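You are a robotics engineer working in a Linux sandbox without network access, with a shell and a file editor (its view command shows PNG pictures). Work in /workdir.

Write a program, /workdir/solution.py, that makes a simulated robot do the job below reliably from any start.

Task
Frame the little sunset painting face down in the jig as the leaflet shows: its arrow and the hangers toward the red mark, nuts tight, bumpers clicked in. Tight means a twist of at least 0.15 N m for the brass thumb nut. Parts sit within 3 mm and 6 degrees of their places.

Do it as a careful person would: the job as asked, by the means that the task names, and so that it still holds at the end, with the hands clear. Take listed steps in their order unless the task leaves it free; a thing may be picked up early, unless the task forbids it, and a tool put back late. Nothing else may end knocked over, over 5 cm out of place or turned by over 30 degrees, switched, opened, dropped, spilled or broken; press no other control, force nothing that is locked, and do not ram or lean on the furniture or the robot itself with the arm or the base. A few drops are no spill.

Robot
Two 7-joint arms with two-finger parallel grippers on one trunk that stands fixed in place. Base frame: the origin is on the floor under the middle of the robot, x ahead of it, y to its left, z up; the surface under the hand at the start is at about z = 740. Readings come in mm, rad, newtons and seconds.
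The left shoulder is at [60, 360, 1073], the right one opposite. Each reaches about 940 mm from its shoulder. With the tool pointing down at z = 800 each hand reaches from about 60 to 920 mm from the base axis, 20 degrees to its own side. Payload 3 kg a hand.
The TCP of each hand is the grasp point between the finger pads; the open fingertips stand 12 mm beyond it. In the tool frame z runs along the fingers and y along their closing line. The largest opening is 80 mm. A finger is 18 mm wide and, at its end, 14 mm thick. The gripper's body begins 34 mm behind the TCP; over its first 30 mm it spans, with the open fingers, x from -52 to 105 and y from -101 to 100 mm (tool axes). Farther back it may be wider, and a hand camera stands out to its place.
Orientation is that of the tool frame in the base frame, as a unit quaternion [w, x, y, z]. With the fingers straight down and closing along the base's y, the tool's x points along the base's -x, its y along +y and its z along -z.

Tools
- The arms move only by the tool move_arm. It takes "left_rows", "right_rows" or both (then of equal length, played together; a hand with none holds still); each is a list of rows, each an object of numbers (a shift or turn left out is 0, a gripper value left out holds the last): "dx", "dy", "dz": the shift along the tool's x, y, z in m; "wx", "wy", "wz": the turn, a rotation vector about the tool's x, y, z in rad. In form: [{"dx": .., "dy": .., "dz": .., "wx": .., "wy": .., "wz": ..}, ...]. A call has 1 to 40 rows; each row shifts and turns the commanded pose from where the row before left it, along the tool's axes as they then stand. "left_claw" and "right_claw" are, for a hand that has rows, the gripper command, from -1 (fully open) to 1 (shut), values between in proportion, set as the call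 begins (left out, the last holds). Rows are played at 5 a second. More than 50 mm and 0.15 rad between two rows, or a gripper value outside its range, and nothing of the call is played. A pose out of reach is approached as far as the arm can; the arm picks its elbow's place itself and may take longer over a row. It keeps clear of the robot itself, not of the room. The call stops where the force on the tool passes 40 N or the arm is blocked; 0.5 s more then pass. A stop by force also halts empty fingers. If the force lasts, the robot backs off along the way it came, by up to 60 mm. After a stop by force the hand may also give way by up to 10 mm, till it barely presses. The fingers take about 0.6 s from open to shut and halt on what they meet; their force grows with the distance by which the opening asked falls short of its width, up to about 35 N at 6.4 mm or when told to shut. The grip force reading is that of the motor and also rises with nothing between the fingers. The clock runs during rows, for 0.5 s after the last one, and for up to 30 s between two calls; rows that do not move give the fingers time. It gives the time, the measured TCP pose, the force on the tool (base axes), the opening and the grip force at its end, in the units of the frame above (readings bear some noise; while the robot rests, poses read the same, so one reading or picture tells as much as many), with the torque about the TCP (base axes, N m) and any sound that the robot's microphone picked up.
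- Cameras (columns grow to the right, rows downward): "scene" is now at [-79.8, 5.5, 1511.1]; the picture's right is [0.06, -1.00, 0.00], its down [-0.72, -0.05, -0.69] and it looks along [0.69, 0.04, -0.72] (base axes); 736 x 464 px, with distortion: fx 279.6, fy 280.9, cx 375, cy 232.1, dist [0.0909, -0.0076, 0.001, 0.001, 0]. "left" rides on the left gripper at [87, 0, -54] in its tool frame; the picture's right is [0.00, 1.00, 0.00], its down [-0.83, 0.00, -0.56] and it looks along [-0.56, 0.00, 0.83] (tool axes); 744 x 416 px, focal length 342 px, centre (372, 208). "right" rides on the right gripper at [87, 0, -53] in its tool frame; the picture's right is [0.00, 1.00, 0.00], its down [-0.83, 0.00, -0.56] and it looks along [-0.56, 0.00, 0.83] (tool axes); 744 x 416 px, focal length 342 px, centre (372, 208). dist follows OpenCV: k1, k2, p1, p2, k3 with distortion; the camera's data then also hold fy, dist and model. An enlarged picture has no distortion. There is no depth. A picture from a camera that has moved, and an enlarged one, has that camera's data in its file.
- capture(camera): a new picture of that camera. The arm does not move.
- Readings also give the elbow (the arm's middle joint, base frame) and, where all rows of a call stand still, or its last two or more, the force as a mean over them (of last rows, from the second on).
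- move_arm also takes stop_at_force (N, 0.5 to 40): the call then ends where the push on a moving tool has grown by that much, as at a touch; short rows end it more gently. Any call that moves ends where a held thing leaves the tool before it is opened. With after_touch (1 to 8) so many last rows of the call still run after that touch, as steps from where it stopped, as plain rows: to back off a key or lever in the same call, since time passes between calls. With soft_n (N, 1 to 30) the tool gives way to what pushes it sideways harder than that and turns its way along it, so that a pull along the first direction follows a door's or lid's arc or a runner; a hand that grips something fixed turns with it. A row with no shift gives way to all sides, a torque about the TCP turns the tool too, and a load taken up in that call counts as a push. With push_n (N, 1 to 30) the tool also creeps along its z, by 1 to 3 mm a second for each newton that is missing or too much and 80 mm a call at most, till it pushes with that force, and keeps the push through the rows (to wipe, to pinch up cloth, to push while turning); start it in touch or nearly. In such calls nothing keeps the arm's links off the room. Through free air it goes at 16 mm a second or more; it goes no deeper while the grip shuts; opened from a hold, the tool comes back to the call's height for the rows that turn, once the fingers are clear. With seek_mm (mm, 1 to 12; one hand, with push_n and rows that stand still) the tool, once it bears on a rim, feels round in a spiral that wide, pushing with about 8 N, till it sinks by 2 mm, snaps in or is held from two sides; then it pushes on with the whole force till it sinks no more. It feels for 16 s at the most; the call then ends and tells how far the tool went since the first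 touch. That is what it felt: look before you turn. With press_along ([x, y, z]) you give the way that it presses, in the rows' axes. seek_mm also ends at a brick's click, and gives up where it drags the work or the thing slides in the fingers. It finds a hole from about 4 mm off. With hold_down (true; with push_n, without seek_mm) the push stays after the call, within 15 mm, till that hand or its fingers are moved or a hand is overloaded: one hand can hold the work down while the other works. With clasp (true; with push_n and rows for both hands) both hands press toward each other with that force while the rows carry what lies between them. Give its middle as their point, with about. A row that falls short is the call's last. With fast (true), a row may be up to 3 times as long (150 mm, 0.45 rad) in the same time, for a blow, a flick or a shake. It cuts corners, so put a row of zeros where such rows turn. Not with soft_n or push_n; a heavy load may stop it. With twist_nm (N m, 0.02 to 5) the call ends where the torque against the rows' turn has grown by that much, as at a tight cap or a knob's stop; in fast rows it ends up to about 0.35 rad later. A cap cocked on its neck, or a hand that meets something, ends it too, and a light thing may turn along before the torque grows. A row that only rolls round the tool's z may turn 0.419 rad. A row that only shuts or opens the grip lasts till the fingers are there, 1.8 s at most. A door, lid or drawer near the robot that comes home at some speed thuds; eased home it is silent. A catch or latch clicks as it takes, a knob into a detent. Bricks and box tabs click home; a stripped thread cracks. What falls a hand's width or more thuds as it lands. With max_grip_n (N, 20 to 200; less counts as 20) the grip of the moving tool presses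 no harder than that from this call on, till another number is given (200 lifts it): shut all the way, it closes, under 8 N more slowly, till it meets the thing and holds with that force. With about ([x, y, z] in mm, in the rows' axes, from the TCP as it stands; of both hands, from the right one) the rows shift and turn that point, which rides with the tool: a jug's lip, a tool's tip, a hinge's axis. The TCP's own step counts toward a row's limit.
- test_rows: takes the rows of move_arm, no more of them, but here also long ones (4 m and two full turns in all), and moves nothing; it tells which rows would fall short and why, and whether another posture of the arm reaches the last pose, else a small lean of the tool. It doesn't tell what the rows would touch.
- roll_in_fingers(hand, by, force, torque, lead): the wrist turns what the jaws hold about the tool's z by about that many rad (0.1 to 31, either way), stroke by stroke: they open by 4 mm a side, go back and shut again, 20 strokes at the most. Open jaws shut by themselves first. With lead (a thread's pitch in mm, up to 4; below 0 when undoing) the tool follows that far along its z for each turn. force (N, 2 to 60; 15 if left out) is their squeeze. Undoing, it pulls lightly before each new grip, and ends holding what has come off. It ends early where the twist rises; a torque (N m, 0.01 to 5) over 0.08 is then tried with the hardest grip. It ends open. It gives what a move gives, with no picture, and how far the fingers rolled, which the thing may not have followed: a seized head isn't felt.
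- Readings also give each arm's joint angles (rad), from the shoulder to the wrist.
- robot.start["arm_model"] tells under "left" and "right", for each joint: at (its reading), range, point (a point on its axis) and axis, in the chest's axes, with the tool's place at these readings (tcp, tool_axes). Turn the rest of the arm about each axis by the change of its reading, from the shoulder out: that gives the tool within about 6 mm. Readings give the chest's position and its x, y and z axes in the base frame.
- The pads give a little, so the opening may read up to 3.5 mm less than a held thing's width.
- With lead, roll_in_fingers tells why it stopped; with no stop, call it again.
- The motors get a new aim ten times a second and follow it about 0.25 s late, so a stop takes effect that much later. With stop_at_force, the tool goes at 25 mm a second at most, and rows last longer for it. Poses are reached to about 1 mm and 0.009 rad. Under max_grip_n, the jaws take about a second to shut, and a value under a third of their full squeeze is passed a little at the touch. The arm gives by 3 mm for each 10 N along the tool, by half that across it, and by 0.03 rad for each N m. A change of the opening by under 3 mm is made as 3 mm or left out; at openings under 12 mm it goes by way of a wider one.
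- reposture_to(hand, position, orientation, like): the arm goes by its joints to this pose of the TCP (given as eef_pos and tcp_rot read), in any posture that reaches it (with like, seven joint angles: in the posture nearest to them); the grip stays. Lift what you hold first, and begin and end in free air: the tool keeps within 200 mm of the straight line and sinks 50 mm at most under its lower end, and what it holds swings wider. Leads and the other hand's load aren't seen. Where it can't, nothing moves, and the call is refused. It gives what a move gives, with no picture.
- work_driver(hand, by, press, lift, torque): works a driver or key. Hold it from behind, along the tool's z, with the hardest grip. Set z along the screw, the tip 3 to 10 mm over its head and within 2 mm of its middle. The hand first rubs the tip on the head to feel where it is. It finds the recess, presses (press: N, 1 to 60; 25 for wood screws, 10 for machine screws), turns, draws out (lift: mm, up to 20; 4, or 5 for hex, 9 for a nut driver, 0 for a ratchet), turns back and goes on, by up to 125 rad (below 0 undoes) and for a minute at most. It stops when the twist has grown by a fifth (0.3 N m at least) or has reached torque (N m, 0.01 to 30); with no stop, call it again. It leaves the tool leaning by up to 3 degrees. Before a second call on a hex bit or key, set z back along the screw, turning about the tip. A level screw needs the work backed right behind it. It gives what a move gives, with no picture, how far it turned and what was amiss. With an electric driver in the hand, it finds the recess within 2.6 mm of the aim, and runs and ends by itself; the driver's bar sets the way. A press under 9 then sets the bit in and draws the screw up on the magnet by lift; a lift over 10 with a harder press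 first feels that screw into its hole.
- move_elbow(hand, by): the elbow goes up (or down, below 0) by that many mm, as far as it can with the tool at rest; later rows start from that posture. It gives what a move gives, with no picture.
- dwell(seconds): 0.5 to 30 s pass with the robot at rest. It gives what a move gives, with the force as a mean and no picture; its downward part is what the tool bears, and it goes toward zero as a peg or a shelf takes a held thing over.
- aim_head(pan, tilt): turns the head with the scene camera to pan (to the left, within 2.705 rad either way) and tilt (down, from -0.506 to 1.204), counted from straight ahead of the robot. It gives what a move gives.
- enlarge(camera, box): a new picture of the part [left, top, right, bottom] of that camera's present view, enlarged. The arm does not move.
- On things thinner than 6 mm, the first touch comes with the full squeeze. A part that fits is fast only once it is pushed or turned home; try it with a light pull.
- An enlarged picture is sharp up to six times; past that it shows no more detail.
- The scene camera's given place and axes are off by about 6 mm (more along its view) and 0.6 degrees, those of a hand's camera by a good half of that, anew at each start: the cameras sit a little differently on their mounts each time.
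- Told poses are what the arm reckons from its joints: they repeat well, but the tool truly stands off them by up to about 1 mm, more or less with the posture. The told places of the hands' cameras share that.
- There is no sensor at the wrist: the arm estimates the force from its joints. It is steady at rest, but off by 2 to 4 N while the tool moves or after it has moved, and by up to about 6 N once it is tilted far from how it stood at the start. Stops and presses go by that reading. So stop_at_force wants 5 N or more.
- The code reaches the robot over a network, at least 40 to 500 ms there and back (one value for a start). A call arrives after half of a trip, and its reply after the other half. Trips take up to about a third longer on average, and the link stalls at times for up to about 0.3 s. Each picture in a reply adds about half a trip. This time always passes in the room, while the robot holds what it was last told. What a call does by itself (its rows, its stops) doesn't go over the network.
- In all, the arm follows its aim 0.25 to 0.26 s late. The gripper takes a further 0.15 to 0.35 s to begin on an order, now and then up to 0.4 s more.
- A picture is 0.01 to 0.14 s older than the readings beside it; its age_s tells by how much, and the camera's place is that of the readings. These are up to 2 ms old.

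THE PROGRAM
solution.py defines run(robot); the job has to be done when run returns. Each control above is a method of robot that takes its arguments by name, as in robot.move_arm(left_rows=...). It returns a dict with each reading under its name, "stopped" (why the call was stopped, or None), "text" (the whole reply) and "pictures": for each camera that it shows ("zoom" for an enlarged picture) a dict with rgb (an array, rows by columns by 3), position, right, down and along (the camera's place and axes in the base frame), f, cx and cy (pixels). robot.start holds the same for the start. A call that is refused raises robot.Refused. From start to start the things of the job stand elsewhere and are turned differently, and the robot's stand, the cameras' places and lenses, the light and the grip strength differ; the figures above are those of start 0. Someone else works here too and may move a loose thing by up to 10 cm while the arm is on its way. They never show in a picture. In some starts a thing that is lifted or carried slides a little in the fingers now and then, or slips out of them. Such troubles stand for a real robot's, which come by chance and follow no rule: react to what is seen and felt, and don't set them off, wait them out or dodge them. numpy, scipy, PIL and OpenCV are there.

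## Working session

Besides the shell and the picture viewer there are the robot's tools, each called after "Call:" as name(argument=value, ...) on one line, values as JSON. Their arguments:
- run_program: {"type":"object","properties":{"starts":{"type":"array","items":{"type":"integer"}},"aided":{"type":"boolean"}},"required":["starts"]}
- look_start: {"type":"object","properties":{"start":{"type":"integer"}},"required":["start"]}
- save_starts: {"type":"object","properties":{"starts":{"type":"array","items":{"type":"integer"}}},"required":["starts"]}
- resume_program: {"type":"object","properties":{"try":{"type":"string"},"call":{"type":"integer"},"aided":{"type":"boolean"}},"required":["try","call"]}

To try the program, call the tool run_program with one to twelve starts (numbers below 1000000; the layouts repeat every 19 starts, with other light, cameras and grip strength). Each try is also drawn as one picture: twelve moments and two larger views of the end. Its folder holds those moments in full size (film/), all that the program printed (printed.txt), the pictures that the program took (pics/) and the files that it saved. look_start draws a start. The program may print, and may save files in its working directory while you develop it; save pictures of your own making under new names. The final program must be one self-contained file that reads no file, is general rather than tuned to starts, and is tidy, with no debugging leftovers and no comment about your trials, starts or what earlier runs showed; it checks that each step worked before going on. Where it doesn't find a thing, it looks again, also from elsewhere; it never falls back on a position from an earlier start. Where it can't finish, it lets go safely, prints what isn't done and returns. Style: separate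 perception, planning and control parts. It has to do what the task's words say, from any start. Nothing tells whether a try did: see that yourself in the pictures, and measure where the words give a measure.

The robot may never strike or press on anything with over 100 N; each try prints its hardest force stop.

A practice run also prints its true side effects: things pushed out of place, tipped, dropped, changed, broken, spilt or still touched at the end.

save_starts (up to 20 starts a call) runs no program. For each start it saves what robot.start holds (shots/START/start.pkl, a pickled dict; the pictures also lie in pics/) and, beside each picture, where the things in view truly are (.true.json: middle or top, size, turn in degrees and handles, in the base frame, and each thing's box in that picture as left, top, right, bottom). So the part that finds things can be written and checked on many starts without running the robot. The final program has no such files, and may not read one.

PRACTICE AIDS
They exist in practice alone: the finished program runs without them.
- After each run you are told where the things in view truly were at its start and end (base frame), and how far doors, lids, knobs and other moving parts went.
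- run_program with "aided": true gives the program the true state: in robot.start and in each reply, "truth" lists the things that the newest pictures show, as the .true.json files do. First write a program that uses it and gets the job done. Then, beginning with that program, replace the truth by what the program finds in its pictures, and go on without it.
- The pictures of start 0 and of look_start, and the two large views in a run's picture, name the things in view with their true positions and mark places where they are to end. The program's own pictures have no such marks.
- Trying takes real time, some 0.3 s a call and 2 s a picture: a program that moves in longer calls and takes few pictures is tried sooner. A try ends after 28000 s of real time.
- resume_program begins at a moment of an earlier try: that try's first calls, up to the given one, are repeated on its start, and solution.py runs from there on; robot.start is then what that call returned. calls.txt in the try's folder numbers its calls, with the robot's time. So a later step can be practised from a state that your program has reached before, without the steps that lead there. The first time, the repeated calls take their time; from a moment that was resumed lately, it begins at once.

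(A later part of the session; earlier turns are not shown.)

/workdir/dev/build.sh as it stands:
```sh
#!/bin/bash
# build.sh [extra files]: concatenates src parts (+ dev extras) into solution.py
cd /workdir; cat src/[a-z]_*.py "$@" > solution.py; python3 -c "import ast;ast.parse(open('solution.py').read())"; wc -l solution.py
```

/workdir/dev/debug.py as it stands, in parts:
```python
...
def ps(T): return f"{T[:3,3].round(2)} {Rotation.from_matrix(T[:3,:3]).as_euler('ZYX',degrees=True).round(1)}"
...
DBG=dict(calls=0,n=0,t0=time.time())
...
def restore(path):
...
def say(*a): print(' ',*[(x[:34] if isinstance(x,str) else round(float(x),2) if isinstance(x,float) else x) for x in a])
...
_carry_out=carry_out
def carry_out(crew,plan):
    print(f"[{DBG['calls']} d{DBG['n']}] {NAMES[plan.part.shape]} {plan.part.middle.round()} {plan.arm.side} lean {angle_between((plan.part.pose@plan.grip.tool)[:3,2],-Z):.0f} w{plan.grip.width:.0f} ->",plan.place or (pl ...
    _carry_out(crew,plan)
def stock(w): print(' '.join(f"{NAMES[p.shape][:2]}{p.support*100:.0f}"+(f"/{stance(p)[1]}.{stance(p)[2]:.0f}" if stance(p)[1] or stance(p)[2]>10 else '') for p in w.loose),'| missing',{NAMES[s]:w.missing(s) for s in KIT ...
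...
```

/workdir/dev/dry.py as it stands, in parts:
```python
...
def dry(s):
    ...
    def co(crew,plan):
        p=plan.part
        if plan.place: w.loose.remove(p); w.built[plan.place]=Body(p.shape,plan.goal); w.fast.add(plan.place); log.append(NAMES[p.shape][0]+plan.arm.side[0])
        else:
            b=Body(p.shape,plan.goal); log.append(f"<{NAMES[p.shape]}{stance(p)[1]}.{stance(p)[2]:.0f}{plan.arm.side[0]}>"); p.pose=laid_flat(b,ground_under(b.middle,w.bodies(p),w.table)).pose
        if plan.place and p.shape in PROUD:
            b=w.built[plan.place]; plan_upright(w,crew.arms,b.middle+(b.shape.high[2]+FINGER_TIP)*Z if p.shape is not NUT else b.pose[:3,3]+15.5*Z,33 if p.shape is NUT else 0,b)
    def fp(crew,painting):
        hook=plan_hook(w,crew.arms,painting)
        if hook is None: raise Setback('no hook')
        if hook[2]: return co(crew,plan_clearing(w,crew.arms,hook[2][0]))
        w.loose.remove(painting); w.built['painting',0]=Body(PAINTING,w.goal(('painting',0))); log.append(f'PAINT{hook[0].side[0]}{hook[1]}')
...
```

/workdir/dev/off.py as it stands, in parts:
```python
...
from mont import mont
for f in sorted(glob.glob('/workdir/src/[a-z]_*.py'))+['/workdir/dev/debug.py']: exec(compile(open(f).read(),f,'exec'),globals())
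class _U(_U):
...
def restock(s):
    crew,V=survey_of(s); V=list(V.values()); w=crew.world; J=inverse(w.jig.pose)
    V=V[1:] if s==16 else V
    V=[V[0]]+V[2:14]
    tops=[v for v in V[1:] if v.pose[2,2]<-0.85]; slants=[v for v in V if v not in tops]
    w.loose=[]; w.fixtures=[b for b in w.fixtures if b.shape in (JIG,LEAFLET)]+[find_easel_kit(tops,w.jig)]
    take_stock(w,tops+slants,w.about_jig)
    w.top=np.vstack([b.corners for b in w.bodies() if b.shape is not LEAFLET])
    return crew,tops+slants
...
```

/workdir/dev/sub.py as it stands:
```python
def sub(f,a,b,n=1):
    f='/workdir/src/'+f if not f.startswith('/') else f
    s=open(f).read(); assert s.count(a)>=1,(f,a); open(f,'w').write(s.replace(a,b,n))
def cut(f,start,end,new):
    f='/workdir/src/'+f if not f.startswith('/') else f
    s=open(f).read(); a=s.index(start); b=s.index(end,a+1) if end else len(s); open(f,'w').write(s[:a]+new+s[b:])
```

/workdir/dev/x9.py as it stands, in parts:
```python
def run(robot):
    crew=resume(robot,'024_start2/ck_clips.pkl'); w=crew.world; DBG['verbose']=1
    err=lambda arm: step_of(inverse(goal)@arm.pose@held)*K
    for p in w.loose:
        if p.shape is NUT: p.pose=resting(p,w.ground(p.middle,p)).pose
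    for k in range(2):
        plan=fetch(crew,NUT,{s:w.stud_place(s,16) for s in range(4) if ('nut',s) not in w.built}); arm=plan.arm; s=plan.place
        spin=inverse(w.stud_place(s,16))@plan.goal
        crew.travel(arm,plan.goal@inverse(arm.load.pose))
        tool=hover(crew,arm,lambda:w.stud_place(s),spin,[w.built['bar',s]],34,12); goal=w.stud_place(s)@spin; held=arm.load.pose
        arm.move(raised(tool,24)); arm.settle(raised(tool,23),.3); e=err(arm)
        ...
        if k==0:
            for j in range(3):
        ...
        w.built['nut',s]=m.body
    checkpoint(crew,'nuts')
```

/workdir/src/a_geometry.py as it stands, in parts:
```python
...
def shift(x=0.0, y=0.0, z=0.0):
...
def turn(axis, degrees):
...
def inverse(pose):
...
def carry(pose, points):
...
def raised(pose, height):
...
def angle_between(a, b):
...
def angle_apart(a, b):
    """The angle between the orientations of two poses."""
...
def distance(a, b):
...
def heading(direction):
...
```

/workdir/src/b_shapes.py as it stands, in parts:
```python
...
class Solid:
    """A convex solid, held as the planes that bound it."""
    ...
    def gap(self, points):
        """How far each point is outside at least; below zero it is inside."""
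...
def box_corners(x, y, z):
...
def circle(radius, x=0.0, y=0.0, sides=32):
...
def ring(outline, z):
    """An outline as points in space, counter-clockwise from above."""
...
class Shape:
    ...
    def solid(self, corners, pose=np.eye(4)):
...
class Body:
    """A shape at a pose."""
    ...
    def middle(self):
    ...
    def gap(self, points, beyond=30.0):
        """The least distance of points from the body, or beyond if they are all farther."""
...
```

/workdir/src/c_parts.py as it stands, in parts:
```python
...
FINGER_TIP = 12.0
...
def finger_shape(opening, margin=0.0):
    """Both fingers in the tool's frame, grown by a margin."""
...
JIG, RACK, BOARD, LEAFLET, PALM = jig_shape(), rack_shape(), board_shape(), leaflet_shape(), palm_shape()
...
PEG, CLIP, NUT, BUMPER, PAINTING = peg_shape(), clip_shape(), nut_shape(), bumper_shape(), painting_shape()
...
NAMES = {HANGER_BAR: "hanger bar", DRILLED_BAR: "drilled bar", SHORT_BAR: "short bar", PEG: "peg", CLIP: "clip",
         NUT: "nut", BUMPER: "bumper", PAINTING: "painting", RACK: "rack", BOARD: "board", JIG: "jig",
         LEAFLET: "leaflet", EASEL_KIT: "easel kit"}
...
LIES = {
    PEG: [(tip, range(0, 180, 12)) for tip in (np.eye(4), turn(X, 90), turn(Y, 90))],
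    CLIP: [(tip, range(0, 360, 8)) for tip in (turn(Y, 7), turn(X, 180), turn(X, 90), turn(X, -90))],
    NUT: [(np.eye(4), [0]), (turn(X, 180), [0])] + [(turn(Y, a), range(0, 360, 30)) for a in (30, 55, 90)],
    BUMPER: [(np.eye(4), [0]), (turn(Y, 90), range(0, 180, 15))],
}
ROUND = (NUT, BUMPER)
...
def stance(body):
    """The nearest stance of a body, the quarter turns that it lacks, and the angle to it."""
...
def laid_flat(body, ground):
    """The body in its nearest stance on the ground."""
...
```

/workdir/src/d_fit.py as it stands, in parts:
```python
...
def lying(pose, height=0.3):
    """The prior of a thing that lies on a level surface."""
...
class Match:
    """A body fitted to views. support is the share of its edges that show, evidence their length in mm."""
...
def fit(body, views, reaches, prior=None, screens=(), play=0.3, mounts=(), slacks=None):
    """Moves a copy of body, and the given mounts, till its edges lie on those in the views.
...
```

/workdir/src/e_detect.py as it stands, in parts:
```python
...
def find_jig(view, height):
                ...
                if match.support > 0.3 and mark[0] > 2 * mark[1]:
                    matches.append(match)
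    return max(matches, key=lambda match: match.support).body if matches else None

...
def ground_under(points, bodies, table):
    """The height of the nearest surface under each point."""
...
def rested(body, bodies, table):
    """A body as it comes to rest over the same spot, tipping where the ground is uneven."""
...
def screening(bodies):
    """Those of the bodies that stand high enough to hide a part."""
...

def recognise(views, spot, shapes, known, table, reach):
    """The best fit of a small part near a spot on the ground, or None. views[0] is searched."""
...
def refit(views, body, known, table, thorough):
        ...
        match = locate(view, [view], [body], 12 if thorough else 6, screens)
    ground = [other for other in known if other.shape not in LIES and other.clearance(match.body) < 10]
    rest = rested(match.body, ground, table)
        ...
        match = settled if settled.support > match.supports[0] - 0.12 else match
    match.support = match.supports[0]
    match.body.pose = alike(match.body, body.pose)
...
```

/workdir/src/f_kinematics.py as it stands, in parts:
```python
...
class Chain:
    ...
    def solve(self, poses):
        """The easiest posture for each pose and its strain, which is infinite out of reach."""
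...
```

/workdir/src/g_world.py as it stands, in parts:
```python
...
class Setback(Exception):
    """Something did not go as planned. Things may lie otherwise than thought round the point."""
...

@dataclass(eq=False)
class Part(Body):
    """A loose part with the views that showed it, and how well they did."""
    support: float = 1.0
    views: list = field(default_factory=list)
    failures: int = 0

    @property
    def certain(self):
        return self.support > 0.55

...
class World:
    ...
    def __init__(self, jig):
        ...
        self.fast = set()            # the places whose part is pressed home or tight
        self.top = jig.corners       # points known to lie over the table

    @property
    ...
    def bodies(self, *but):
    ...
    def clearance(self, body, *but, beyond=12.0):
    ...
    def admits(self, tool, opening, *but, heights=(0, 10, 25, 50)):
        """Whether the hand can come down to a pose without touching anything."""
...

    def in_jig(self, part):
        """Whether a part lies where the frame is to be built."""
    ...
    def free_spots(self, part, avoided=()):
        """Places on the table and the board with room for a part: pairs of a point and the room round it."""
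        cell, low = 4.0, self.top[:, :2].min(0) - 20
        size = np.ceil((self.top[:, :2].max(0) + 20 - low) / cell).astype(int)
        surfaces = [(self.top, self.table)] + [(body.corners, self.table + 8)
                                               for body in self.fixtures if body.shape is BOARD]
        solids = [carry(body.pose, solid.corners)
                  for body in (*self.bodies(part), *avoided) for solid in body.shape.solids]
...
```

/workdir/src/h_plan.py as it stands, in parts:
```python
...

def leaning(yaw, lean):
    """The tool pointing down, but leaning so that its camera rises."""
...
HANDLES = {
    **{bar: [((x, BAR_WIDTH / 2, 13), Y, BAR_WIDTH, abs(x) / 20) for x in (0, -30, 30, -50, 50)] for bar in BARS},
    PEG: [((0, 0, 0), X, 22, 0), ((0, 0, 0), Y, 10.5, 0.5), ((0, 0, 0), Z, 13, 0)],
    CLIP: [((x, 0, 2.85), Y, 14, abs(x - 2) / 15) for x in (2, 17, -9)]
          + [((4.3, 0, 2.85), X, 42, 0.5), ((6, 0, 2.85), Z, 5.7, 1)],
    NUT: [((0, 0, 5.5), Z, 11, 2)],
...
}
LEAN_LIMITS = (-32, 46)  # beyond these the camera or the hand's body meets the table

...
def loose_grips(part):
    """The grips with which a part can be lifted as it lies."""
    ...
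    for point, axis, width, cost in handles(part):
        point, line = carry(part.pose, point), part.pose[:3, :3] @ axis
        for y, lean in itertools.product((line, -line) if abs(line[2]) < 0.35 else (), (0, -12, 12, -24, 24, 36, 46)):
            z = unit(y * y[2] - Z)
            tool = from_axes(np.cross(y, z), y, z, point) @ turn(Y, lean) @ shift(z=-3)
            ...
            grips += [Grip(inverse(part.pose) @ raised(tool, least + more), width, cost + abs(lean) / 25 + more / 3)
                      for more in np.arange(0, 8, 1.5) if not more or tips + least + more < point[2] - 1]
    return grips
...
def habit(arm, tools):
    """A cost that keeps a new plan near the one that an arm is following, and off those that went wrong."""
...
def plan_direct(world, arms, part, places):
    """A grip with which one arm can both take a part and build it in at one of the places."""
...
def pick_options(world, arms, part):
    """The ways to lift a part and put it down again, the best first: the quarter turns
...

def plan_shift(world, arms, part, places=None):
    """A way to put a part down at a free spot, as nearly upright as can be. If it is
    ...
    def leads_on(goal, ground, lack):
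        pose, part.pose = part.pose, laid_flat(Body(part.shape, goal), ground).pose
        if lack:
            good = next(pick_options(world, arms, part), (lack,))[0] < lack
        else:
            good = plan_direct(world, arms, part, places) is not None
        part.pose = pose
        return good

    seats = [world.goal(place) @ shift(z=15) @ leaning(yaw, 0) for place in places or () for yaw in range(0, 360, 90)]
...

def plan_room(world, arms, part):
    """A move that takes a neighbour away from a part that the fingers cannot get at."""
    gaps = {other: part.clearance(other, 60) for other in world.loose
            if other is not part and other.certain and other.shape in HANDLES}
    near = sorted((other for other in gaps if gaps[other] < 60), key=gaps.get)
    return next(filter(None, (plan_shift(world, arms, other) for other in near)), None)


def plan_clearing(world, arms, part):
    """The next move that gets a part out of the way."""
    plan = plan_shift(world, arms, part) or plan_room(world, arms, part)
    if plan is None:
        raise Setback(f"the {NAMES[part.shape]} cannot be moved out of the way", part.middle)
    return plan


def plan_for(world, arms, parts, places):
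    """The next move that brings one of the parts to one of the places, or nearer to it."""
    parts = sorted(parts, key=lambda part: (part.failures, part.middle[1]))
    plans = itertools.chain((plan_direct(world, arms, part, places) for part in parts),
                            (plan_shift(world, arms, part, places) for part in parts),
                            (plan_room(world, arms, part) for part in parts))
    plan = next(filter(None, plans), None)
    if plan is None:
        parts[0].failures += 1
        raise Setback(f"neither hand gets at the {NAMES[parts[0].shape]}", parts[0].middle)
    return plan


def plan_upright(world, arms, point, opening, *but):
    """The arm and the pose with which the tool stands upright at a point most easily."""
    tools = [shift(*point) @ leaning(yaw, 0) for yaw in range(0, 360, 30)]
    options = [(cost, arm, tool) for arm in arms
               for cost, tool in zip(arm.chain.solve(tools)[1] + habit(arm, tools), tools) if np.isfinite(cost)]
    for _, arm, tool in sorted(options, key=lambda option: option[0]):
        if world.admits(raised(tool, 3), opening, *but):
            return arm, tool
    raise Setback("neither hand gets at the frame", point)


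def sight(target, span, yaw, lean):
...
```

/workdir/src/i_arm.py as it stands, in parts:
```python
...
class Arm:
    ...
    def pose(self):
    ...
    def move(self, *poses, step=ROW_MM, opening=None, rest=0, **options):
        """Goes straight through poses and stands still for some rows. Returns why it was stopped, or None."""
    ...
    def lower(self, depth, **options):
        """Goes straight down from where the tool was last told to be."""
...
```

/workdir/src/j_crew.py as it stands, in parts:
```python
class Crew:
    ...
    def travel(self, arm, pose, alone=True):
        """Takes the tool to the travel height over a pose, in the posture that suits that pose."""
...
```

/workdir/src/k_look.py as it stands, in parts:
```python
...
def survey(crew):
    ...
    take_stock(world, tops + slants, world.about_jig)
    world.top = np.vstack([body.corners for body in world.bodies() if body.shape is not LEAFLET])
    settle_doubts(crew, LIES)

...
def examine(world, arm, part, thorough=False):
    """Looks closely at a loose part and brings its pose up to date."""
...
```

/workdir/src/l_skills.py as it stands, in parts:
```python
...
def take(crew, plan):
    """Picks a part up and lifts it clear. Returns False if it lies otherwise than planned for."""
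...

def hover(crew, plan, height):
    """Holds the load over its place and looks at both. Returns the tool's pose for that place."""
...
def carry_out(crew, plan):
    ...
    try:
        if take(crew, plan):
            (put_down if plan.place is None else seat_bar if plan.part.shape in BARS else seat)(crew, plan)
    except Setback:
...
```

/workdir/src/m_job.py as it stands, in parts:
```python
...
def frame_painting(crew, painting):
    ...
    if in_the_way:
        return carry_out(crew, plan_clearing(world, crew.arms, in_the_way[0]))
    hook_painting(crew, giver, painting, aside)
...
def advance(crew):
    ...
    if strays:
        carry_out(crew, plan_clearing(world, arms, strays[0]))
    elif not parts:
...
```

View /tmp/m.png

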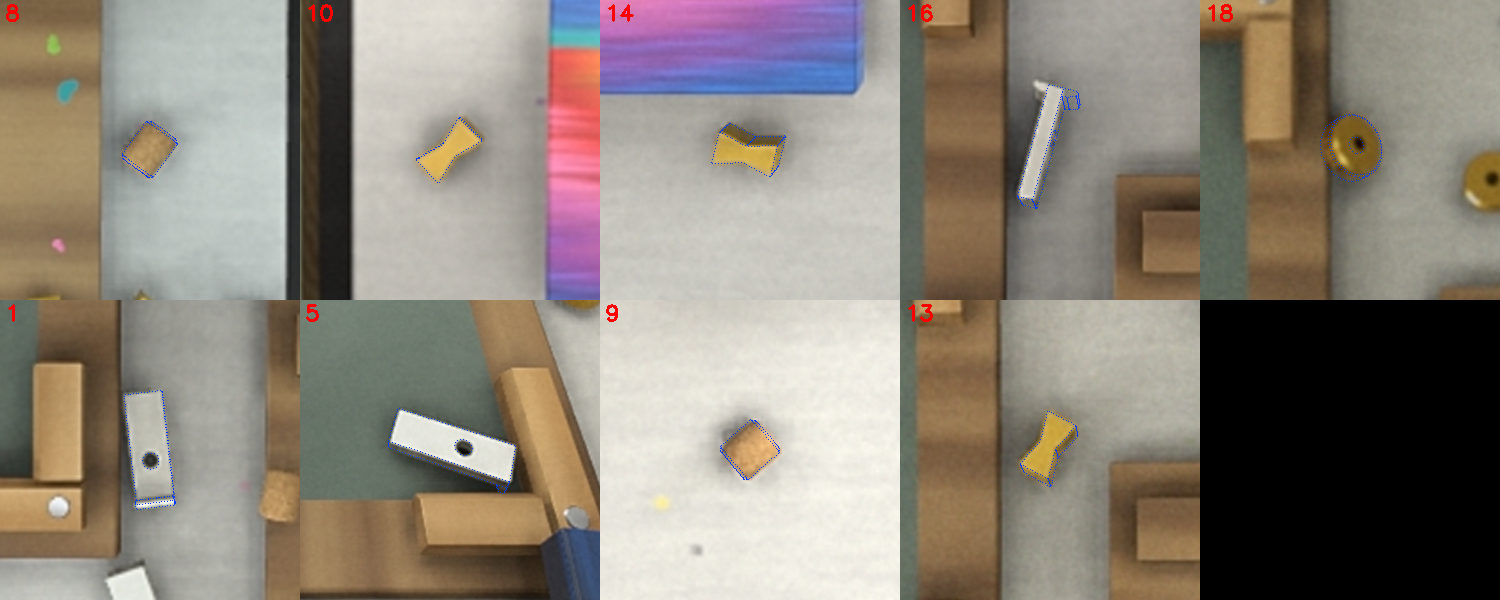

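```bash
cd /workdir; cat > /tmp/t.py <<'E'
exec(open('/workdir/dev/off.py').read())
crew=restore(f'/workdir/dev/stock/9.pkl'); w=crew.world; a=crew.right
print(a.chain.limits)
for pt in ((917,-157,760),(874,-211,760),(814,-363,760)):
  print(pt)
  for lean in (-24,0,12,24,36,46):
    j,s=a.chain.solve([shift(*pt)@leaning(y,lean) for y in range(-180,180,30)])
    print(lean,s.round(1))
E
python3 /tmp/t.py
```

```text
[[-2.86  2.86]
 [-1.73  1.73]
 [-2.86  2.86]
 [ 0.55  3.04]
 [-2.86  2.86]
 [-0.58  3.12]
 [-3.65  2.08]]
(917, -157, 760)
-24 [inf inf inf inf inf inf inf inf inf inf inf inf]
0 [inf inf inf inf inf inf inf inf inf inf inf inf]
12 [inf inf inf inf inf inf inf inf inf inf inf inf]
24 [inf inf inf inf inf inf inf inf inf inf inf inf]
36 [4.7 inf inf inf inf inf inf inf inf inf inf inf]
46 [3.2 inf inf inf inf inf inf inf inf inf inf inf]
(874, -211, 760)
-24 [inf inf inf inf inf 0.9 0.4 0.4 1.4 inf inf inf]
0 [inf inf inf inf inf inf inf inf inf inf inf inf]
12 [2.1 4.4 inf inf inf inf inf inf inf inf inf inf]
24 [0.5 3.1 4.1 inf inf inf inf inf inf inf inf 0.9]
36 [0.6 3.7 1.6 inf inf inf inf inf inf inf inf 0.8]
46 [1.  2.  1.3 inf inf inf inf inf inf inf inf 1.2]
(814, -363, 760)
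-24 [inf inf inf 1.5 0.5 0.4 0.3 0.4 0.4 0.5 inf inf]
0 [0.4 inf inf 0.4 0.3 0.3 0.3 0.3 0.3 0.3 0.3 0.3]
12 [0.3 inf 1.9 0.4 0.6 2.  3.5 1.9 0.6 0.3 0.3 0.3]
24 [0.4 inf 0.8 0.5 inf inf inf inf inf 0.5 0.4 0.4]
36 [0.7 1.5 0.8 0.8 inf inf inf inf inf 0.7 0.7 0.7]
46 [2.3 2.9 1.3 1.5 inf inf inf inf inf 1.3 1.1 1.3]
```

```bash
cd /workdir; cat > /tmp/e.py <<'E'
exec(open('/workdir/dev/sub.py').read())
sub('h_plan.py','''def leaning(yaw, lean):''','''@dataclass(eq=False)
class Drag:
    """Which arm sets its shut fingertips on a part, the tool's pose as they touch, and the way that they draw it."""
    part: Part
    arm: object
    tool: np.ndarray
    way: np.ndarray


def leaning(yaw, lean):''')
sub('h_plan.py','''def plan_shift(world, arms, part, places=None):''','''@contextlib.contextmanager
def supposing(part, pose):
    """Lets the planning try out a part at another pose."""
    before, part.pose = part.pose, pose
    try:
        yield
    finally:
        part.pose = before


def plan_shift(world, arms, part, places=None):''')
sub('h_plan.py','''        pose, part.pose = part.pose, laid_flat(Body(part.shape, goal), ground).pose
        if lack:
            good = next(pick_options(world, arms, part), (lack,))[0] < lack
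        else:
            good = plan_direct(world, arms, part, places) is not None
        part.pose = pose
        return good
''','''        with supposing(part, laid_flat(Body(part.shape, goal), ground).pose):
            if lack:
                return next(pick_options(world, arms, part), (lack,))[0] < lack
            return plan_direct(world, arms, part, places) is not None
''')
cut('h_plan.py','def plan_room(','def plan_upright(','''def plan_room(world, arms, part):
    """A move that takes away a neighbour that keeps the fingers from a part."""
    gaps = {other: part.clearance(other, 60) for other in world.loose
            if other is not part and other.certain and other.shape in HANDLES}
    for other in sorted((other for other in gaps if gaps[other] < 60), key=gaps.get):
        with supposing(other, raised(other.pose, -200)):
            helps = any(pick_options(world, arms, part))
        plan = helps and plan_shift(world, arms, other)
        if plan:
            return plan
    return None


def touches(world, arms, part):
    """The arms and the poses with which shut fingertips can rest on a part, the best first."""
    spots = [part.middle] + [carry(part.pose, (x, 0, 2.85)) for x in (-8, 16) if part.shape is CLIP]
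    options = []
    for yaw, lean, aside, spot in itertools.product(range(0, 360, 30), (0, -20, 20, 36, 46), (0, -9, 9), spots):
        top = np.r_[spot[:2], ground_under(spot + 30 * Z, [part], world.table)]
        tool = shift(*top) @ leaning(yaw, lean) @ shift(6 * np.sign(lean), aside, -FINGER_TIP)
        options.append((abs(lean) / 15 + abs(aside) / 6 + np.linalg.norm(spot - part.middle) / 10, tool))
    tools = [tool for _, tool in options]
    rated = [(cost + strain, arm, tool) for arm in arms
             for (cost, tool), strain in zip(options, arm.chain.solve(tools)[1] + habit(arm, tools)) if strain < 9]
    for _, arm, tool in sorted(rated, key=lambda option: option[0]):
        if Body(finger_shape(0), tool).clearance(part) > -1.5 and world.admits(raised(tool, -1), 0, part):
            yield arm, tool


def drag_ways(world, arms, part):
    """The ways along which a part can slide to where it can be gripped, the best first."""
    slider = Body(part.shape, raised(part.pose, 3))
    others = [body for body in world.bodies(part) if body.clearance(slider, 110) < 110]
    ground = ground_under(part.middle, others, world.table)
    turns = range(0, 360, 15)
    if part.shape in ROUND and stance(part)[1] == 1:
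        turns = heading(part.pose[:3, 2]) + np.array([-15, 0, 15, 165, 180, 195])
    tops = [Body(body.shape, body.pose) for body in others]
    options = []
    for degrees, length in itertools.product(turns, (20, 35, 55, 80)):
        way = length * turn(Z, degrees)[:3, 0]
        end = part.middle + way
        gaps = [min([30] + [Body(part.shape, shift(*way * k) @ slider.pose).clearance(other) for other in tops])
                for k in np.linspace(0, 1, 2 + length // 8)]
        level = np.all(ground_under(end + ring(circle(part.shape.radius, sides=8), 0), others, world.table) == ground)
        if min(gaps) >= min(gaps[0], 2) - 0.5 and level and world.over_table(end):
            options.append((length / 8 - min(gaps[-1], 22) + max(0, np.linalg.norm(end[:2]) - 820) / 5, way))
    for _, way in sorted(options, key=lambda option: option[0])[:12]:
        with supposing(part, laid_flat(Body(part.shape, shift(*way) @ part.pose), ground).pose):
            good = any(pick_options(world, arms, part))
        if good:
            yield way


def plan_drag(world, arms, part):
    """A way to draw a small part into the open."""
    holds = list(itertools.islice(touches(world, arms, part), 25)) if part.shape in LIES else ()
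    for way in drag_ways(world, arms, part) if holds else ():
        for arm, tool in holds:
            path = [shift(*way * k - Z) @ tool for k in (0.25, 0.5, 0.75, 1)]
            if arm.chain.solve(path)[1].max() < 9 and all(world.admits(pose, 0, part, heights=(0, 25)) for pose in path):
                return Drag(part, arm, tool, way)
    return None


def plan_for(world, arms, parts, places=None):
    """The next move that brings one of the parts to one of the places, or nearer to it.
    Without places, the move that gets it out of the way."""
    parts = sorted(parts, key=lambda part: (part.failures, part.middle[1]))
    plans = itertools.chain((plan_direct(world, arms, part, places) for part in parts if places),
                            (plan_shift(world, arms, part, places) for part in parts),
                            (plan_room(world, arms, part) for part in parts),
                            (plan_drag(world, arms, part) for part in parts))
    plan = next(filter(None, plans), None)
    if plan is None:
        parts[0].failures += 1
        raise Setback(f"neither hand gets at the {NAMES[parts[0].shape]}", parts[0].middle)
    return plan


''')
sub('h_plan.py','''    tops = [Body(body.shape, body.pose) for body in others]
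''','')
sub('h_plan.py','for other in tops])','for other in others])')
sub('g_world.py','''    def in_jig(self, part):''','''    def over_table(self, point):
        return Solid(np.vstack([self.top, self.top - 100 * Z, self.top + 100 * Z])).gap(point[None])[0] < 10

    def in_jig(self, part):''')
sub('m_job.py','plan_clearing(world, crew.arms, in_the_way[0])','plan_for(world, crew.arms, in_the_way)')
sub('m_job.py','plan_clearing(world, arms, strays[0])','plan_for(world, arms, strays)')
sub('l_skills.py','''def hover(crew, plan, height):''','''def drag(crew, plan):
    """Sets the shut fingertips on a part and draws it along."""
    world, arm, part, planned = crew.world, plan.arm, plan.part, plan.part.pose
    crew.travel(arm, plan.tool)
    arm.move(rest=1, opening=30)
    examine(world, arm, part, thorough=True)
    if distance(part.pose, planned) > 4 or angle_apart(part.pose, planned) > 12:
        return
    tool = shift(*(part.pose - planned)[:3, 3]) @ plan.tool
    arm.mishaps.append(tool)
    arm.move(raised(tool, 25), opening=0, rest=2)
    arm.move(raised(tool, 6), step=10, rest=1)
    arm.lower(9, step=2, stop_at_force=6)
    say("touch", arm.pose[2, 3] - tool[2, 3], arm.force)
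    pressed = raised(arm.pose, -2)
    arm.move(pressed, pressed, shift(*plan.way) @ pressed, step=4, rest=1, stop_at_force=22)
    say("dragged", arm.pose[:3, 3] - tool[:3, 3], plan.way, arm.force)
    moved = Body(part.shape, shift(*(arm.pose - tool)[:2, 3]) @ part.pose)
    part.pose, part.views = laid_flat(moved, ground_under(moved.middle, world.bodies(part), world.table)).pose, []
    arm.lower(-80, step=20, rest=1)
    arm.move(rest=1, opening=30)
    examine(world, arm, part, thorough=True)


def hover(crew, plan, height):''')
sub('l_skills.py','''    try:
        if take(crew, plan):''','''    if isinstance(plan, Drag):
        return drag(crew, plan)
    try:
        if take(crew, plan):''')
# grounding of fits
cut('e_detect.py','    ground = [other for other in known if other.shape not in LIES and other.clearance(match.body) < 10]','    match.support = match.supports[0]','''    match = grounded(match, [view], known, table)
''')
sub('e_detect.py','''def recognise(views,''','''def grounded(match, views, known, table):
    """The fit of the same body at rest on what lies under it, if the views bear that out."""
    ground = [other for other in known if other.shape not in LIES and other.clearance(match.body) < 10]
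    rest = rested(match.body, ground, table)
    if stance(rest)[2] < 2:
        rest = laid_flat(rest, ground_under(rest.middle, ground, table))
    if angle_apart(rest.pose, match.body.pose) < 12 and abs(rest.middle[2] - match.body.middle[2]) < 3.5:
        settled = fit(rest, views, (2, 1.5, 1, 0.7, 0.5), lying(rest.pose, 0.02), screening(known))
        if settled.support > np.mean(match.supports[:len(views)]) - 0.12:
            return settled
    return match


def recognise(views,''')
sub('e_detect.py','''                matches.append(match)
    kept = []''','''                match.body = grounded(match, chosen, known, table).body
                matches.append(match)
    kept = []''')
sub('/workdir/dev/dry.py','''        p=plan.part
''','''        p=plan.part
        if isinstance(plan,Drag):
            log.append(f"<DRAG {NAMES[p.shape]} {plan.way[:2].round()} {plan.arm.side[0]} lean{angle_between(plan.tool[:3,2],-Z):.0f}>"); b=Body(p.shape,shift(*plan.way)@p.pose); p.pose=laid_flat(b,ground_under(b.middle,w.bodies(p),w.table)).pose; return
''')
sub('/workdir/dev/dry.py','plan_clearing(w,crew.arms,hook[2][0])','plan_for(w,crew.arms,hook[2])')
sub('/workdir/dev/dry.py','''    def co(''','''    for p in w.loose:
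        if p.shape in LIES and p.certain and p.views: p.pose=grounded(Match(p,p.support,1,1,np.array([p.support]),None),p.views,w.bodies(p),w.table).body.pose
    def co(''')
sub('/workdir/dev/debug.py','''def carry_out(crew,plan):
''','''def carry_out(crew,plan):
    if isinstance(plan,Drag): print(f"[{DBG['calls']} d{DBG['n']}] DRAG {NAMES[plan.part.shape]} {plan.part.middle.round()} {plan.arm.side} lean {angle_between(plan.tool[:3,2],-Z):.0f}"); return _carry_out(crew,plan)
''')
E
python3 /tmp/e.py
export OMP_NUM_THREADS=1; (python3 dev/dry.py 8 10 14 16 18 > /tmp/d0 2>&1 &) ; python3 dev/dry.py 1 5 9 13 6 > /tmp/d1 2>&1; sleep 15; cat /tmp/d0 /tmp/d1
```

```text
8 9s hl dl sl sl pr pl pl <peg0.37r> pl PAINTr-15 cr cl cr cl nr nr nl nl <bumper1.0l> br <DRAG bumper [ 13. -16.] r lean0> <bumper1.0r> br
10 6s hl dl sl sl pr pr pl pl PAINTr0 cl cl cr cl nr nr nl nl <bumper1.0r> br <bumper1.2r> bl
14 3s <clip0.0l> hl dl sl sl pr pr pr FAIL neither hand gets at the peg [ 873.85 -211.42  745.72]
16 14s hl dl sl sl pl pl <peg1.0r> pr <peg1.0r> pl PAINTr0 cr cl <clip1.0r> cl <DRAG clip [ 39. -39.] r lean0> <clip1.0r> <clip1.0r> cr nl nl nr <nut1.34r> nr <bumper1.0r> br <bumper1.0r> bl
18 9s hl dl sl sl pr pr pr pl PAINTr0 cr cr cr cl nr nl nl <nut0.32r> nr <bumper1.0r> br <bumper1.0r> <bumper1.0r> br
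1 11s <clip0.0r> <clip0.0r> hl dl sl sl pr pr pl pl PAINTr0 cr cr cl <DRAG clip [-14. -14.] r lean0> <clip2.0r> <clip2.0l> <clip1.0l> cr nr nr nl nl <bumper1.0r> br <bumper1.0r> bl
5 3s <clip0.0r> FAIL neither hand gets at the clip [642.68 -43.81 754.87]
9 12s <clip0.0l> hl dl sl sl pr pr pl <peg0.0r> pl PAINTr0 cl cl <clip0.0l> cl <clip0.0l> cl nl nl nr nl <bumper1.0r> <bumper1.0r> bl FAIL neither hand gets at the bumper [ 917.17 -156.94  746.58]
13 11s <clip0.0l> <clip0.0l> hl dl sl sl pr pl pl <DRAG peg [ 48. -28.] r lean0> pr PAINTr-15 cr cl cl cl nr nr nl <nut1.37r> nl <bumper1.1r> <bumper1.0r> br <bumper1.0r> bl
6 14s hl dl sl sl pr pr pr pl PAINTr0 cr cr cl <clip2.0l> <clip1.0r> cr nr nr nr nl <bumper1.1r> <bumper1.0r> br <bumper1.0l> <bumper1.0l> bl
```

```bash
cd /workdir; cat > /tmp/t.py <<'E'
exec(open('/workdir/dev/off.py').read())
C=[(14,874,-211),(5,642,-44),(9,917,-157)]
for s,x,y in C:
    crew=restore(f'/workdir/dev/stock/{s}.pkl'); w=crew.world
    for a in crew.arms: a.mishaps=[]
    p=min(w.loose,key=lambda p:np.hypot(*(p.middle[:2]-(x,y))))
    p.pose=grounded(Match(p,p.support,1,1,np.array([p.support]),None),p.views,w.bodies(p),w.table).body.pose
    h=list(itertools.islice(touches(w,crew.arms,p),25)); ways=list(drag_ways(w,crew.arms,p))
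    print(s,len(h),[ps(t) for a,t in h[:3]],np.round(ways))
    print([(NAMES[b.shape],b.middle.round(),round(heading(b.pose[:3,0]))) for b in w.bodies(p) if p.clearance(b,90)<90],p.pose[:3,2].round(2))
E
python3 /tmp/t.py
```

```text
14 0 [] []
[('rack', array([ 781., -255.,  755.]), 0), ('painting', array([ 781., -255.,  779.]), 0), ('clip', array([ 821., -116.,  742.]), -99)] [-0.  0.  1.]
5 25 ['[642.68 -43.81 772.41] [-60.   0. 180.]', '[642.68 -43.81 772.41] [-30.   0. 180.]', '[642.68 -43.81 772.41] [180.   0. 180.]'] []
[('jig', array([575.,  56., 752.]), 0), ('rack', array([ 714., -173.,  756.]), -5), ('board', array([ 503., -254.,  748.]), 0), ('painting', array([ 714., -173.,  779.]), -5), ('nut', array([ 583., -111.,  745.]), -124), ('nut', array([721.,  37., 745.]), 2)] [-0.11  0.05  0.99]
9 0 [] []
[('rack', array([ 769., -147.,  756.]), 2), ('painting', array([ 769., -147.,  780.]), 2)] [-0.64  0.76 -0.04]
```

```bash
cd /workdir; cat > /tmp/e.py <<'E'
exec(open('/workdir/dev/sub.py').read())
cut('h_plan.py','def touches(','def plan_drag(','''def touches(world, arms, part):
    """The arms and the poses with which shut fingertips can rest on a part, the best first."""
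    fingers, options = finger_shape(0), []
    spots = [part.middle] + [carry(part.pose, (x, 0, 2.85)) for x in (-8, 16) if part.shape is CLIP]
    for yaw, lean, aside, spot in itertools.product(range(0, 360, 30), (0, -12, 12, -24, 24, 36, 46), (0, -9, 9), spots):
        corners = carry(leaning(yaw, lean), fingers.corners)
        tip = corners[corners[:, 2] < corners[:, 2].min() + 0.01].mean(0)
        top = np.r_[spot[:2], ground_under(spot + 30 * Z, [part], world.table)]
        options.append((abs(lean) / 15 + abs(aside) / 6 + np.linalg.norm(spot - part.middle) / 10,
                        shift(*top - tip) @ leaning(yaw, lean) @ shift(y=aside)))
    tools = [tool for _, tool in options]
    rated = [(cost + strain, arm, tool) for arm in arms
             for (cost, tool), strain in zip(options, arm.chain.solve(tools)[1] + habit(arm, tools)) if strain < 9]
    for _, arm, tool in sorted(rated, key=lambda option: option[0]):
        if Body(fingers, tool).clearance(part) > -2 and world.admits(raised(tool, -1), 0, part):
            yield arm, tool


def drag_ways(world, arms, part):
    """The ways along which a part can slide to where it can be gripped, the best first."""
    others = [body for body in world.bodies(part) if body.clearance(part, 110) < 110]
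    ground = ground_under(part.middle, others, world.table)
    walls = [Solid(corners) for body in others for solid in body.shape.solids
             for corners in [carry(body.pose, solid.corners)] if corners[:, 2].max() > ground + 2]
    feelers, turns, options = carry(part.pose, part.shape.feelers), range(0, 360, 15), []
    if part.shape in ROUND and stance(part)[1] == 1:
        turns = heading(part.pose[:3, 2]) + np.array([-15, 0, 15, 165, 180, 195])
    for degrees, length in itertools.product(turns, (20, 35, 55, 80)):
        way = length * turn(Z, degrees)[:3, 0]
        end = part.middle + way
        gaps = [min([24] + [wall.gap(feelers + k * way).min() for wall in walls]) for k in np.linspace(0, 1, length // 5)]
        level = np.ptp([ground, *ground_under(end + ring(circle(part.shape.radius), 0), others, world.table)]) < 2
        if min(gaps) >= min(gaps[0], 2) - 0.5 and level and world.over_table(end):
            options.append((length / 8 - gaps[-1] + max(0, np.linalg.norm(end[:2]) - 820) / 4, way))
    for _, way in sorted(options, key=lambda option: option[0])[:20]:
        with supposing(part, laid_flat(Body(part.shape, shift(*way) @ part.pose), ground).pose):
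            good = any(pick_options(world, arms, part))
        if good:
            yield way


''')
E
python3 /tmp/e.py; python3 /tmp/t.py
```

```text
14 14 ['[ 876.64 -211.42  765.08] [180.  12. 180.]', '[ 876.64 -211.42  765.08] [ -0. -12. 180.]', '[ 876.27 -210.03  765.08] [-150.   12.  180.]'] []
[('rack', array([ 781., -255.,  755.]), 0), ('painting', array([ 781., -255.,  779.]), 0), ('clip', array([ 821., -116.,  742.]), -99)] [-0.  0.  1.]
5 25 ['[642.68 -43.81 772.41] [-150.    0. -180.]', '[642.68 -43.81 772.41] [ -90.    0. -180.]', '[642.68 -43.81 772.41] [-120.    0. -180.]'] [[-25.  25.   0.]
 [-27.  48.   0.]
 [-39.  39.   0.]
 [-48.  27.   0.]
 [-30.  17.   0.]
 [-17.  30.   0.]
 [  0.  80.   0.]
 [-21.  77.   0.]
 [-40.  69.   0.]
 [-57.  57.   0.]
 [-69.  40.   0.]
 [-77.  21.   0.]
 [-14.  14.   0.]
 [-53.  14.   0.]
 [-14.  53.   0.]
 [-17.  10.   0.]
 [-55.   0.   0.]
 [-10.  17.   0.]
 [-80.   0.   0.]
 [-34.   9.   0.]]
[('jig', array([575.,  56., 752.]), 0), ('rack', array([ 714., -173.,  756.]), -5), ('board', array([ 503., -254.,  748.]), 0), ('painting', array([ 714., -173.,  779.]), -5), ('nut', array([ 583., -111.,  745.]), -124), ('nut', array([721.,  37., 745.]), 2)] [-0.11  0.05  0.99]
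9 0 [] []
[('rack', array([ 769., -147.,  756.]), 2), ('painting', array([ 769., -147.,  780.]), 2)] [-0.64  0.76 -0.04]
```

```bash
cd /workdir; cat > /tmp/e.py <<'E'
exec(open('/workdir/dev/sub.py').read())
sub('h_plan.py','''if not more or tips + least + more < point[2] - 1]''','''if not more or tips + least + more < highest]''')
sub('h_plan.py','''        point, line = carry(part.pose, point), part.pose[:3, :3] @ axis
''','''        point, line = carry(part.pose, point), part.pose[:3, :3] @ axis
        highest = point[2] + (1.5 if part.shape is PEG else -1)
''')
sub('h_plan.py','(20, 35, 55, 80)):','(20, 35, 55, 80, 110)):')
sub('h_plan.py','clearance(part, 110) < 110]','clearance(part, 140) < 140]')
sub('h_plan.py','''    for _, way in sorted(options, key=lambda option: option[0])[:20]:
        with supposing(part, laid_flat(Body(part.shape, shift(*way) @ part.pose), ground).pose):
            good = any(pick_options(world, arms, part))
        if good:
            yield way
''','''    ways = [way for _, way in sorted(options, key=lambda option: option[0])[:20]]
    for way in ways:
        with supposing(part, laid_flat(Body(part.shape, shift(*way) @ part.pose), ground).pose):
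            good = any(pick_options(world, arms, part))
        if good:
            yield way
    yield from ways
''')
sub('h_plan.py','"""The ways along which a part can slide to where it can be gripped, the best first."""','"""The ways along which a part can slide into the open: first those that end where it can be gripped."""')
sub('k_look.py','''    world.top = np.vstack([body.corners for body in world.bodies() if body.shape is not LEAFLET])
''','''    corners = np.vstack([body.corners for body in world.bodies()])
    world.top = corners[corners[:, 2] < world.table + 20]
''')
sub('/workdir/dev/dry.py','''    def co(''','''    corners = np.vstack([body.corners for body in w.bodies()]); w.top = corners[corners[:, 2] < w.table + 20]
    def co(''')
E
python3 /tmp/e.py
export OMP_NUM_THREADS=1; (python3 dev/dry.py 14 5 > /tmp/d0 2>&1 &) ; python3 dev/dry.py 9 > /tmp/d1 2>&1; sleep 15; cat /tmp/d0 /tmp/d1
```

```text
14 9s <clip0.0l> hl dl sl sl pr pr pr <DRAG peg [ 0. 20.] r lean12> FAIL neither hand gets at the peg [ 873.85 -191.42  745.72]
5 10s <clip0.0r> <DRAG clip [-25.  25.] r lean0> <clip0.0r> hl dl sl sl pr pr pl pl PAINTr0 cr cr cr cl nr nr nl nl <bumper1.0r> br <bumper1.0l> br
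9 18s <clip0.0l> hl dl sl sl pr pr pl <peg0.0r> pl PAINTr0 cl cl <clip0.0l> cl <clip0.0l> cl nl nl nr nl <bumper1.0r> <bumper1.0r> bl <DRAG bumper [-29.  20.] r lean36> <DRAG bumper [-71.  84.] r lean24> <bumper1.0r> <bumper1.0r> bl
```

```bash
cd /workdir; cat > /tmp/e.py <<'E'
exec(open('/workdir/dev/sub.py').read())
sub('k_look.py','''    corners = np.vstack([body.corners for body in world.bodies()])
    world.top = corners[corners[:, 2] < world.table + 20]
''','''    world.span_table()
''')
sub('/workdir/dev/dry.py','''corners = np.vstack([body.corners for body in w.bodies()]); w.top = corners[corners[:, 2] < w.table + 20]''','w.span_table()')
sub('/workdir/dev/off.py','''w.top=np.vstack([b.corners for b in w.bodies() if b.shape is not LEAFLET])''','w.span_table()')
cut('g_world.py','    def over_table(','    def in_jig(','''    def span_table(self):
        """Takes note that the table spans all the things on it. Its edges run like those of the jig."""
        corners = carry(inverse(self.jig.pose), np.vstack([body.corners for body in self.bodies()]))
        feet = corners[corners[:, 2] < 10]
        self.top = Solid(carry(self.jig.pose, box_corners(*zip(feet.min(0)[:2], feet.max(0)[:2]), (-100, 100))))

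''')
sub('g_world.py','''        self.top = jig.corners       # points known to lie over the table
''','''        self.span_table()
''')
sub('g_world.py','''        cell, low = 4.0, self.top[:, :2].min(0) - 20
        size = np.ceil((self.top[:, :2].max(0) + 20 - low) / cell).astype(int)
        surfaces = [(self.top, self.table)] + [(body.corners, self.table + 8)
                                               for body in self.fixtures if body.shape is BOARD]
''','''        cell, low = 4.0, self.top.corners[:, :2].min(0) - 20
        size = np.ceil((self.top.corners[:, :2].max(0) + 20 - low) / cell).astype(int)
        surfaces = [(self.top.corners, self.table)]
        surfaces += [(body.corners, self.table + 8) for body in self.fixtures if body.shape is BOARD]
''')
sub('h_plan.py','''        if min(gaps) >= min(gaps[0], 2) - 0.5 and level and world.over_table(end):
            options.append((length / 8 - gaps[-1] + max(0, np.linalg.norm(end[:2]) - 820) / 4, way))
''','''        if min(gaps) >= min(gaps[0], 2) - 0.5 and level and world.top.gap(end[None])[0] < 0:
            stretch = min(np.linalg.norm((end - arm.chain.points[0])[:2]) for arm in arms)
            options.append((length / 8 - gaps[-1] + max(0, stretch - 740), way))
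''')
E
python3 /tmp/e.py
export OMP_NUM_THREADS=1; (python3 dev/dry.py 14 5 > /tmp/d0 2>&1 &) ; python3 dev/dry.py 9 > /tmp/d1 2>&1; sleep 15; cat /tmp/d0 /tmp/d1
```

```text
14 9s <clip0.0l> hl dl sl sl pr pr pr <DRAG peg [ -9. -34.] r lean12> FAIL neither hand gets at the peg [ 864.8  -245.23  745.72]
5 11s <clip0.0r> <DRAG clip [-25.  25.] r lean0> <clip0.0r> hl dl sl sl pr pr pl pl PAINTr0 cr cr cr cl nr nr nl nl <bumper1.0r> br <bumper1.0l> br
9 23s <clip0.0l> hl dl sl sl pr pr pl <peg0.0r> pl PAINTr0 cl cl <clip0.0l> cl <clip0.0l> cl nl nl nr nl <bumper1.0r> <bumper1.0r> bl <DRAG bumper [-29.  20.] r lean36> <DRAG bumper [-71.  84.] r lean24> <bumper1.0r> <bumper1.0r> br
```

```bash
cd /workdir; cat > /tmp/t.py <<'E'
exec(open('/workdir/dev/off.py').read())
crew=restore(f'/workdir/dev/stock/14.pkl'); w=crew.world; w.span_table()
for a in crew.arms: a.mishaps=[]
p=min(w.loose,key=lambda p:np.hypot(*(p.middle[:2]-(874,-211))))
p.pose=grounded(Match(p,p.support,1,1,np.array([p.support]),None),p.views,w.bodies(p),w.table).body.pose
print(ps(p.pose),w.table,w.top.corners[[0,-1]]); print([tuple(x[:2].round().astype(int).tolist()) for x in drag_ways(w,crew.arms,p)])
P=[b for b in w.loose if b.shape is PAINTING][0]; print(P.corners.max(0))
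for dy in (0,-40,-110):
  with supposing(p,shift(0,dy)@p.pose):
    G=loose_grips(p); T=[p.pose@g.tool for g in G]; st=crew.right.chain.solve(T)[1]
    print(dy,[(ps(t)[22:],round(t[2,3]-w.table,1),round(s,1),round(w.clearance(Body(PALM,t),p),1),round(w.clearance(Body(finger_shape(round(g.width+7)),t),p),1)) for g,t,s in zip(G,T,st) if s<9 and w.clearance(Body(PALM,t),p)>-1])
E
python3 /tmp/t.py | sed 's/np.float64//g'
```

```text
[ 873.85 -211.42  745.72] [76.9  0.  -0. ] 739.2209406608034 [[ 503.2  -428.68  651.34]
 [ 941.9   791.39  851.05]]
[(-39, 39), (-57, 57), (-27, 48), (-9, -34), (-14, -53), (-18, -30), (-10, -17), (-5, -19), (-14, -14), (-17, -10), (0, -55), (-25, 25), (0, -35), (0, -20), (0, -80), (-17, 30), (-17, 10), (0, -110), (5, -19), (-14, 14)]
[ 844.38 -166.03  786.92]
0 [('88] [-13.1 -12.  180. ]', (18.7), (2.5), (0.1), (1.1)), ('38] [-13.1 -12.  180. ]', (20.2), (2.4), (1.6), (2.0))]
-40 [('88] [-13.1 -12.  180. ]', (18.7), (1.4), (0.1), (1.1)), ('38] [-13.1 -12.  180. ]', (20.2), (1.4), (1.6), (2.0))]
-110 [('88] [-13.1 -12.  180. ]', (15.7), (0.8), (-0.8), (2.8)), ('38] [-13.1 -12.  180. ]', (17.2), (0.8), (0.2), (4.3)), ('88] [-13.1 -12.  180. ]', (18.7), (0.8), (1.2), (5.8)), ('38] [-13.1 -12.  180. ]', (20.2), (0.8), (1.6), (5.9))]
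```

```bash
cd /workdir; cat > /tmp/e.py <<'E'
exec(open('/workdir/dev/sub.py').read())
sub('h_plan.py','''else (), (0, -12, 12, -24, 24, 36, 46)):''','''else (), LEANS):''')
sub('h_plan.py','''range(0, 360, 30), (0, -12, 12, -24, 24, 36, 46), (0, -9, 9), spots)''','''range(0, 360, 30), LEANS, (0, -9, 9), spots)''')
sub('h_plan.py','''LEAN_LIMITS = (-32''','''LEANS = (0, -7, 7, -14, 14, -24, 24, 36, 46)
LEAN_LIMITS = (-32''')
sub('h_plan.py','''    walls = [Solid(corners) for body''','''    walls = [Solid(np.vstack([corners, corners - 100 * Z])) for body''')
E
python3 /tmp/e.py
export OMP_NUM_THREADS=1; (python3 dev/dry.py 14 0 2 4 6 8 10 12 16 18 > /tmp/d0 2>&1 &) ; python3 dev/dry.py 1 3 5 7 9 11 13 15 17 > /tmp/d1 2>&1; sleep 25; cat /tmp/d0 /tmp/d1 | sed 's/ [a-z][lr]\b//g; s/ [a-z][lr]\b//g'
```

```text
14 20s <clip0.0l> <DRAG peg [  -0. -110.] r lean14> <peg0.0r> PAINTr0 <clip0.16r> <nut0.28r> <nut0.0l> <bumper1.0r> <bumper1.0r> <bumper1.2l>
0 9s PAINTr0 <bumper1.0r> <bumper1.0r> <bumper1.0l>
2 7s PAINTr0 <bumper1.0r> <bumper1.0r>
4 12s <peg1.0r> <peg1.0l> PAINTr15 <clip0.17l> <nut1.1r> <nut1.44l> <bumper1.0r>
6 20s PAINTr0 <clip2.0l> <clip1.0r> <bumper1.1r> <bumper1.0r> <bumper1.0l> <bumper1.0l>
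8 9s <peg0.37r> PAINTr-15 <bumper1.0l> <DRAG bumper [ 13. -16.] r lean0> <bumper1.0r>
10 7s PAINTr0 <bumper1.0r> <bumper1.2r>
12 19s <clip0.0l> <peg0.26l> PAINTr15 <clip0.0r> <bumper1.0r> <bumper1.0l> <bumper1.0r>
16 17s <peg1.0r> PAINTr0 <clip1.0r> <DRAG clip [ 30. -18.] r lean0> <clip1.0r> <clip1.0r> <nut1.34r> <bumper1.0r> <bumper1.0r>
18 11s PAINTr0 <nut0.32r> <bumper1.0r> <bumper1.0r> <bumper1.0r>
1 16s <clip0.0r> <clip0.0r> PAINTr0 <DRAG clip [ 14. -14.] r lean0> <clip2.0r> <clip2.0l> <clip1.0l> <bumper1.0r> <bumper1.0r>
3 10s <clip0.0r> <clip0.0r> PAINTr0 <bumper1.0r> <bumper1.0l>
5 11s <clip0.0r> <DRAG clip [-25.  25.] r lean0> <clip0.0r> PAINTr0 <bumper1.0r> <bumper1.0l>
7 12s <clip0.0r> <clip0.0l> PAINTr0 <nut1.0r> <nut1.0l> <bumper1.2r> <bumper1.0r>
9 23s <clip0.0l> <peg0.0r> PAINTr0 <clip0.0l> <clip0.0l> <bumper1.0r> <bumper1.0r> <DRAG bumper [-29.  20.] r lean36> <DRAG bumper [-71.  84.] r lean24> <bumper1.0r> <bumper1.0r>
11 16s PAINTr0 <clip0.0r> <nut0.39r> <nut1.0r> <bumper1.0r> <bumper1.0r> <bumper1.0r> <bumper1.0r>
13 14s <clip0.0l> <clip0.0l> <DRAG peg [ 30. -18.] r lean0> PAINTr-15 <nut1.37r> <bumper1.1r> <bumper1.0r> <bumper1.0r>
15 11s <clip0.0r> PAINTr0 <clip0.0r> <bumper1.0r> <bumper1.2r> <bumper1.0l>
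17 14s <clip0.0l> PAINTr0 <clip2.0r> <clip2.0r> <clip1.0l> <clip0.0r> <bumper1.0l> <bumper1.0l>
```

```bash
cd /workdir; dev/build.sh dev/debug.py
```

```text
2807 solution.py
```

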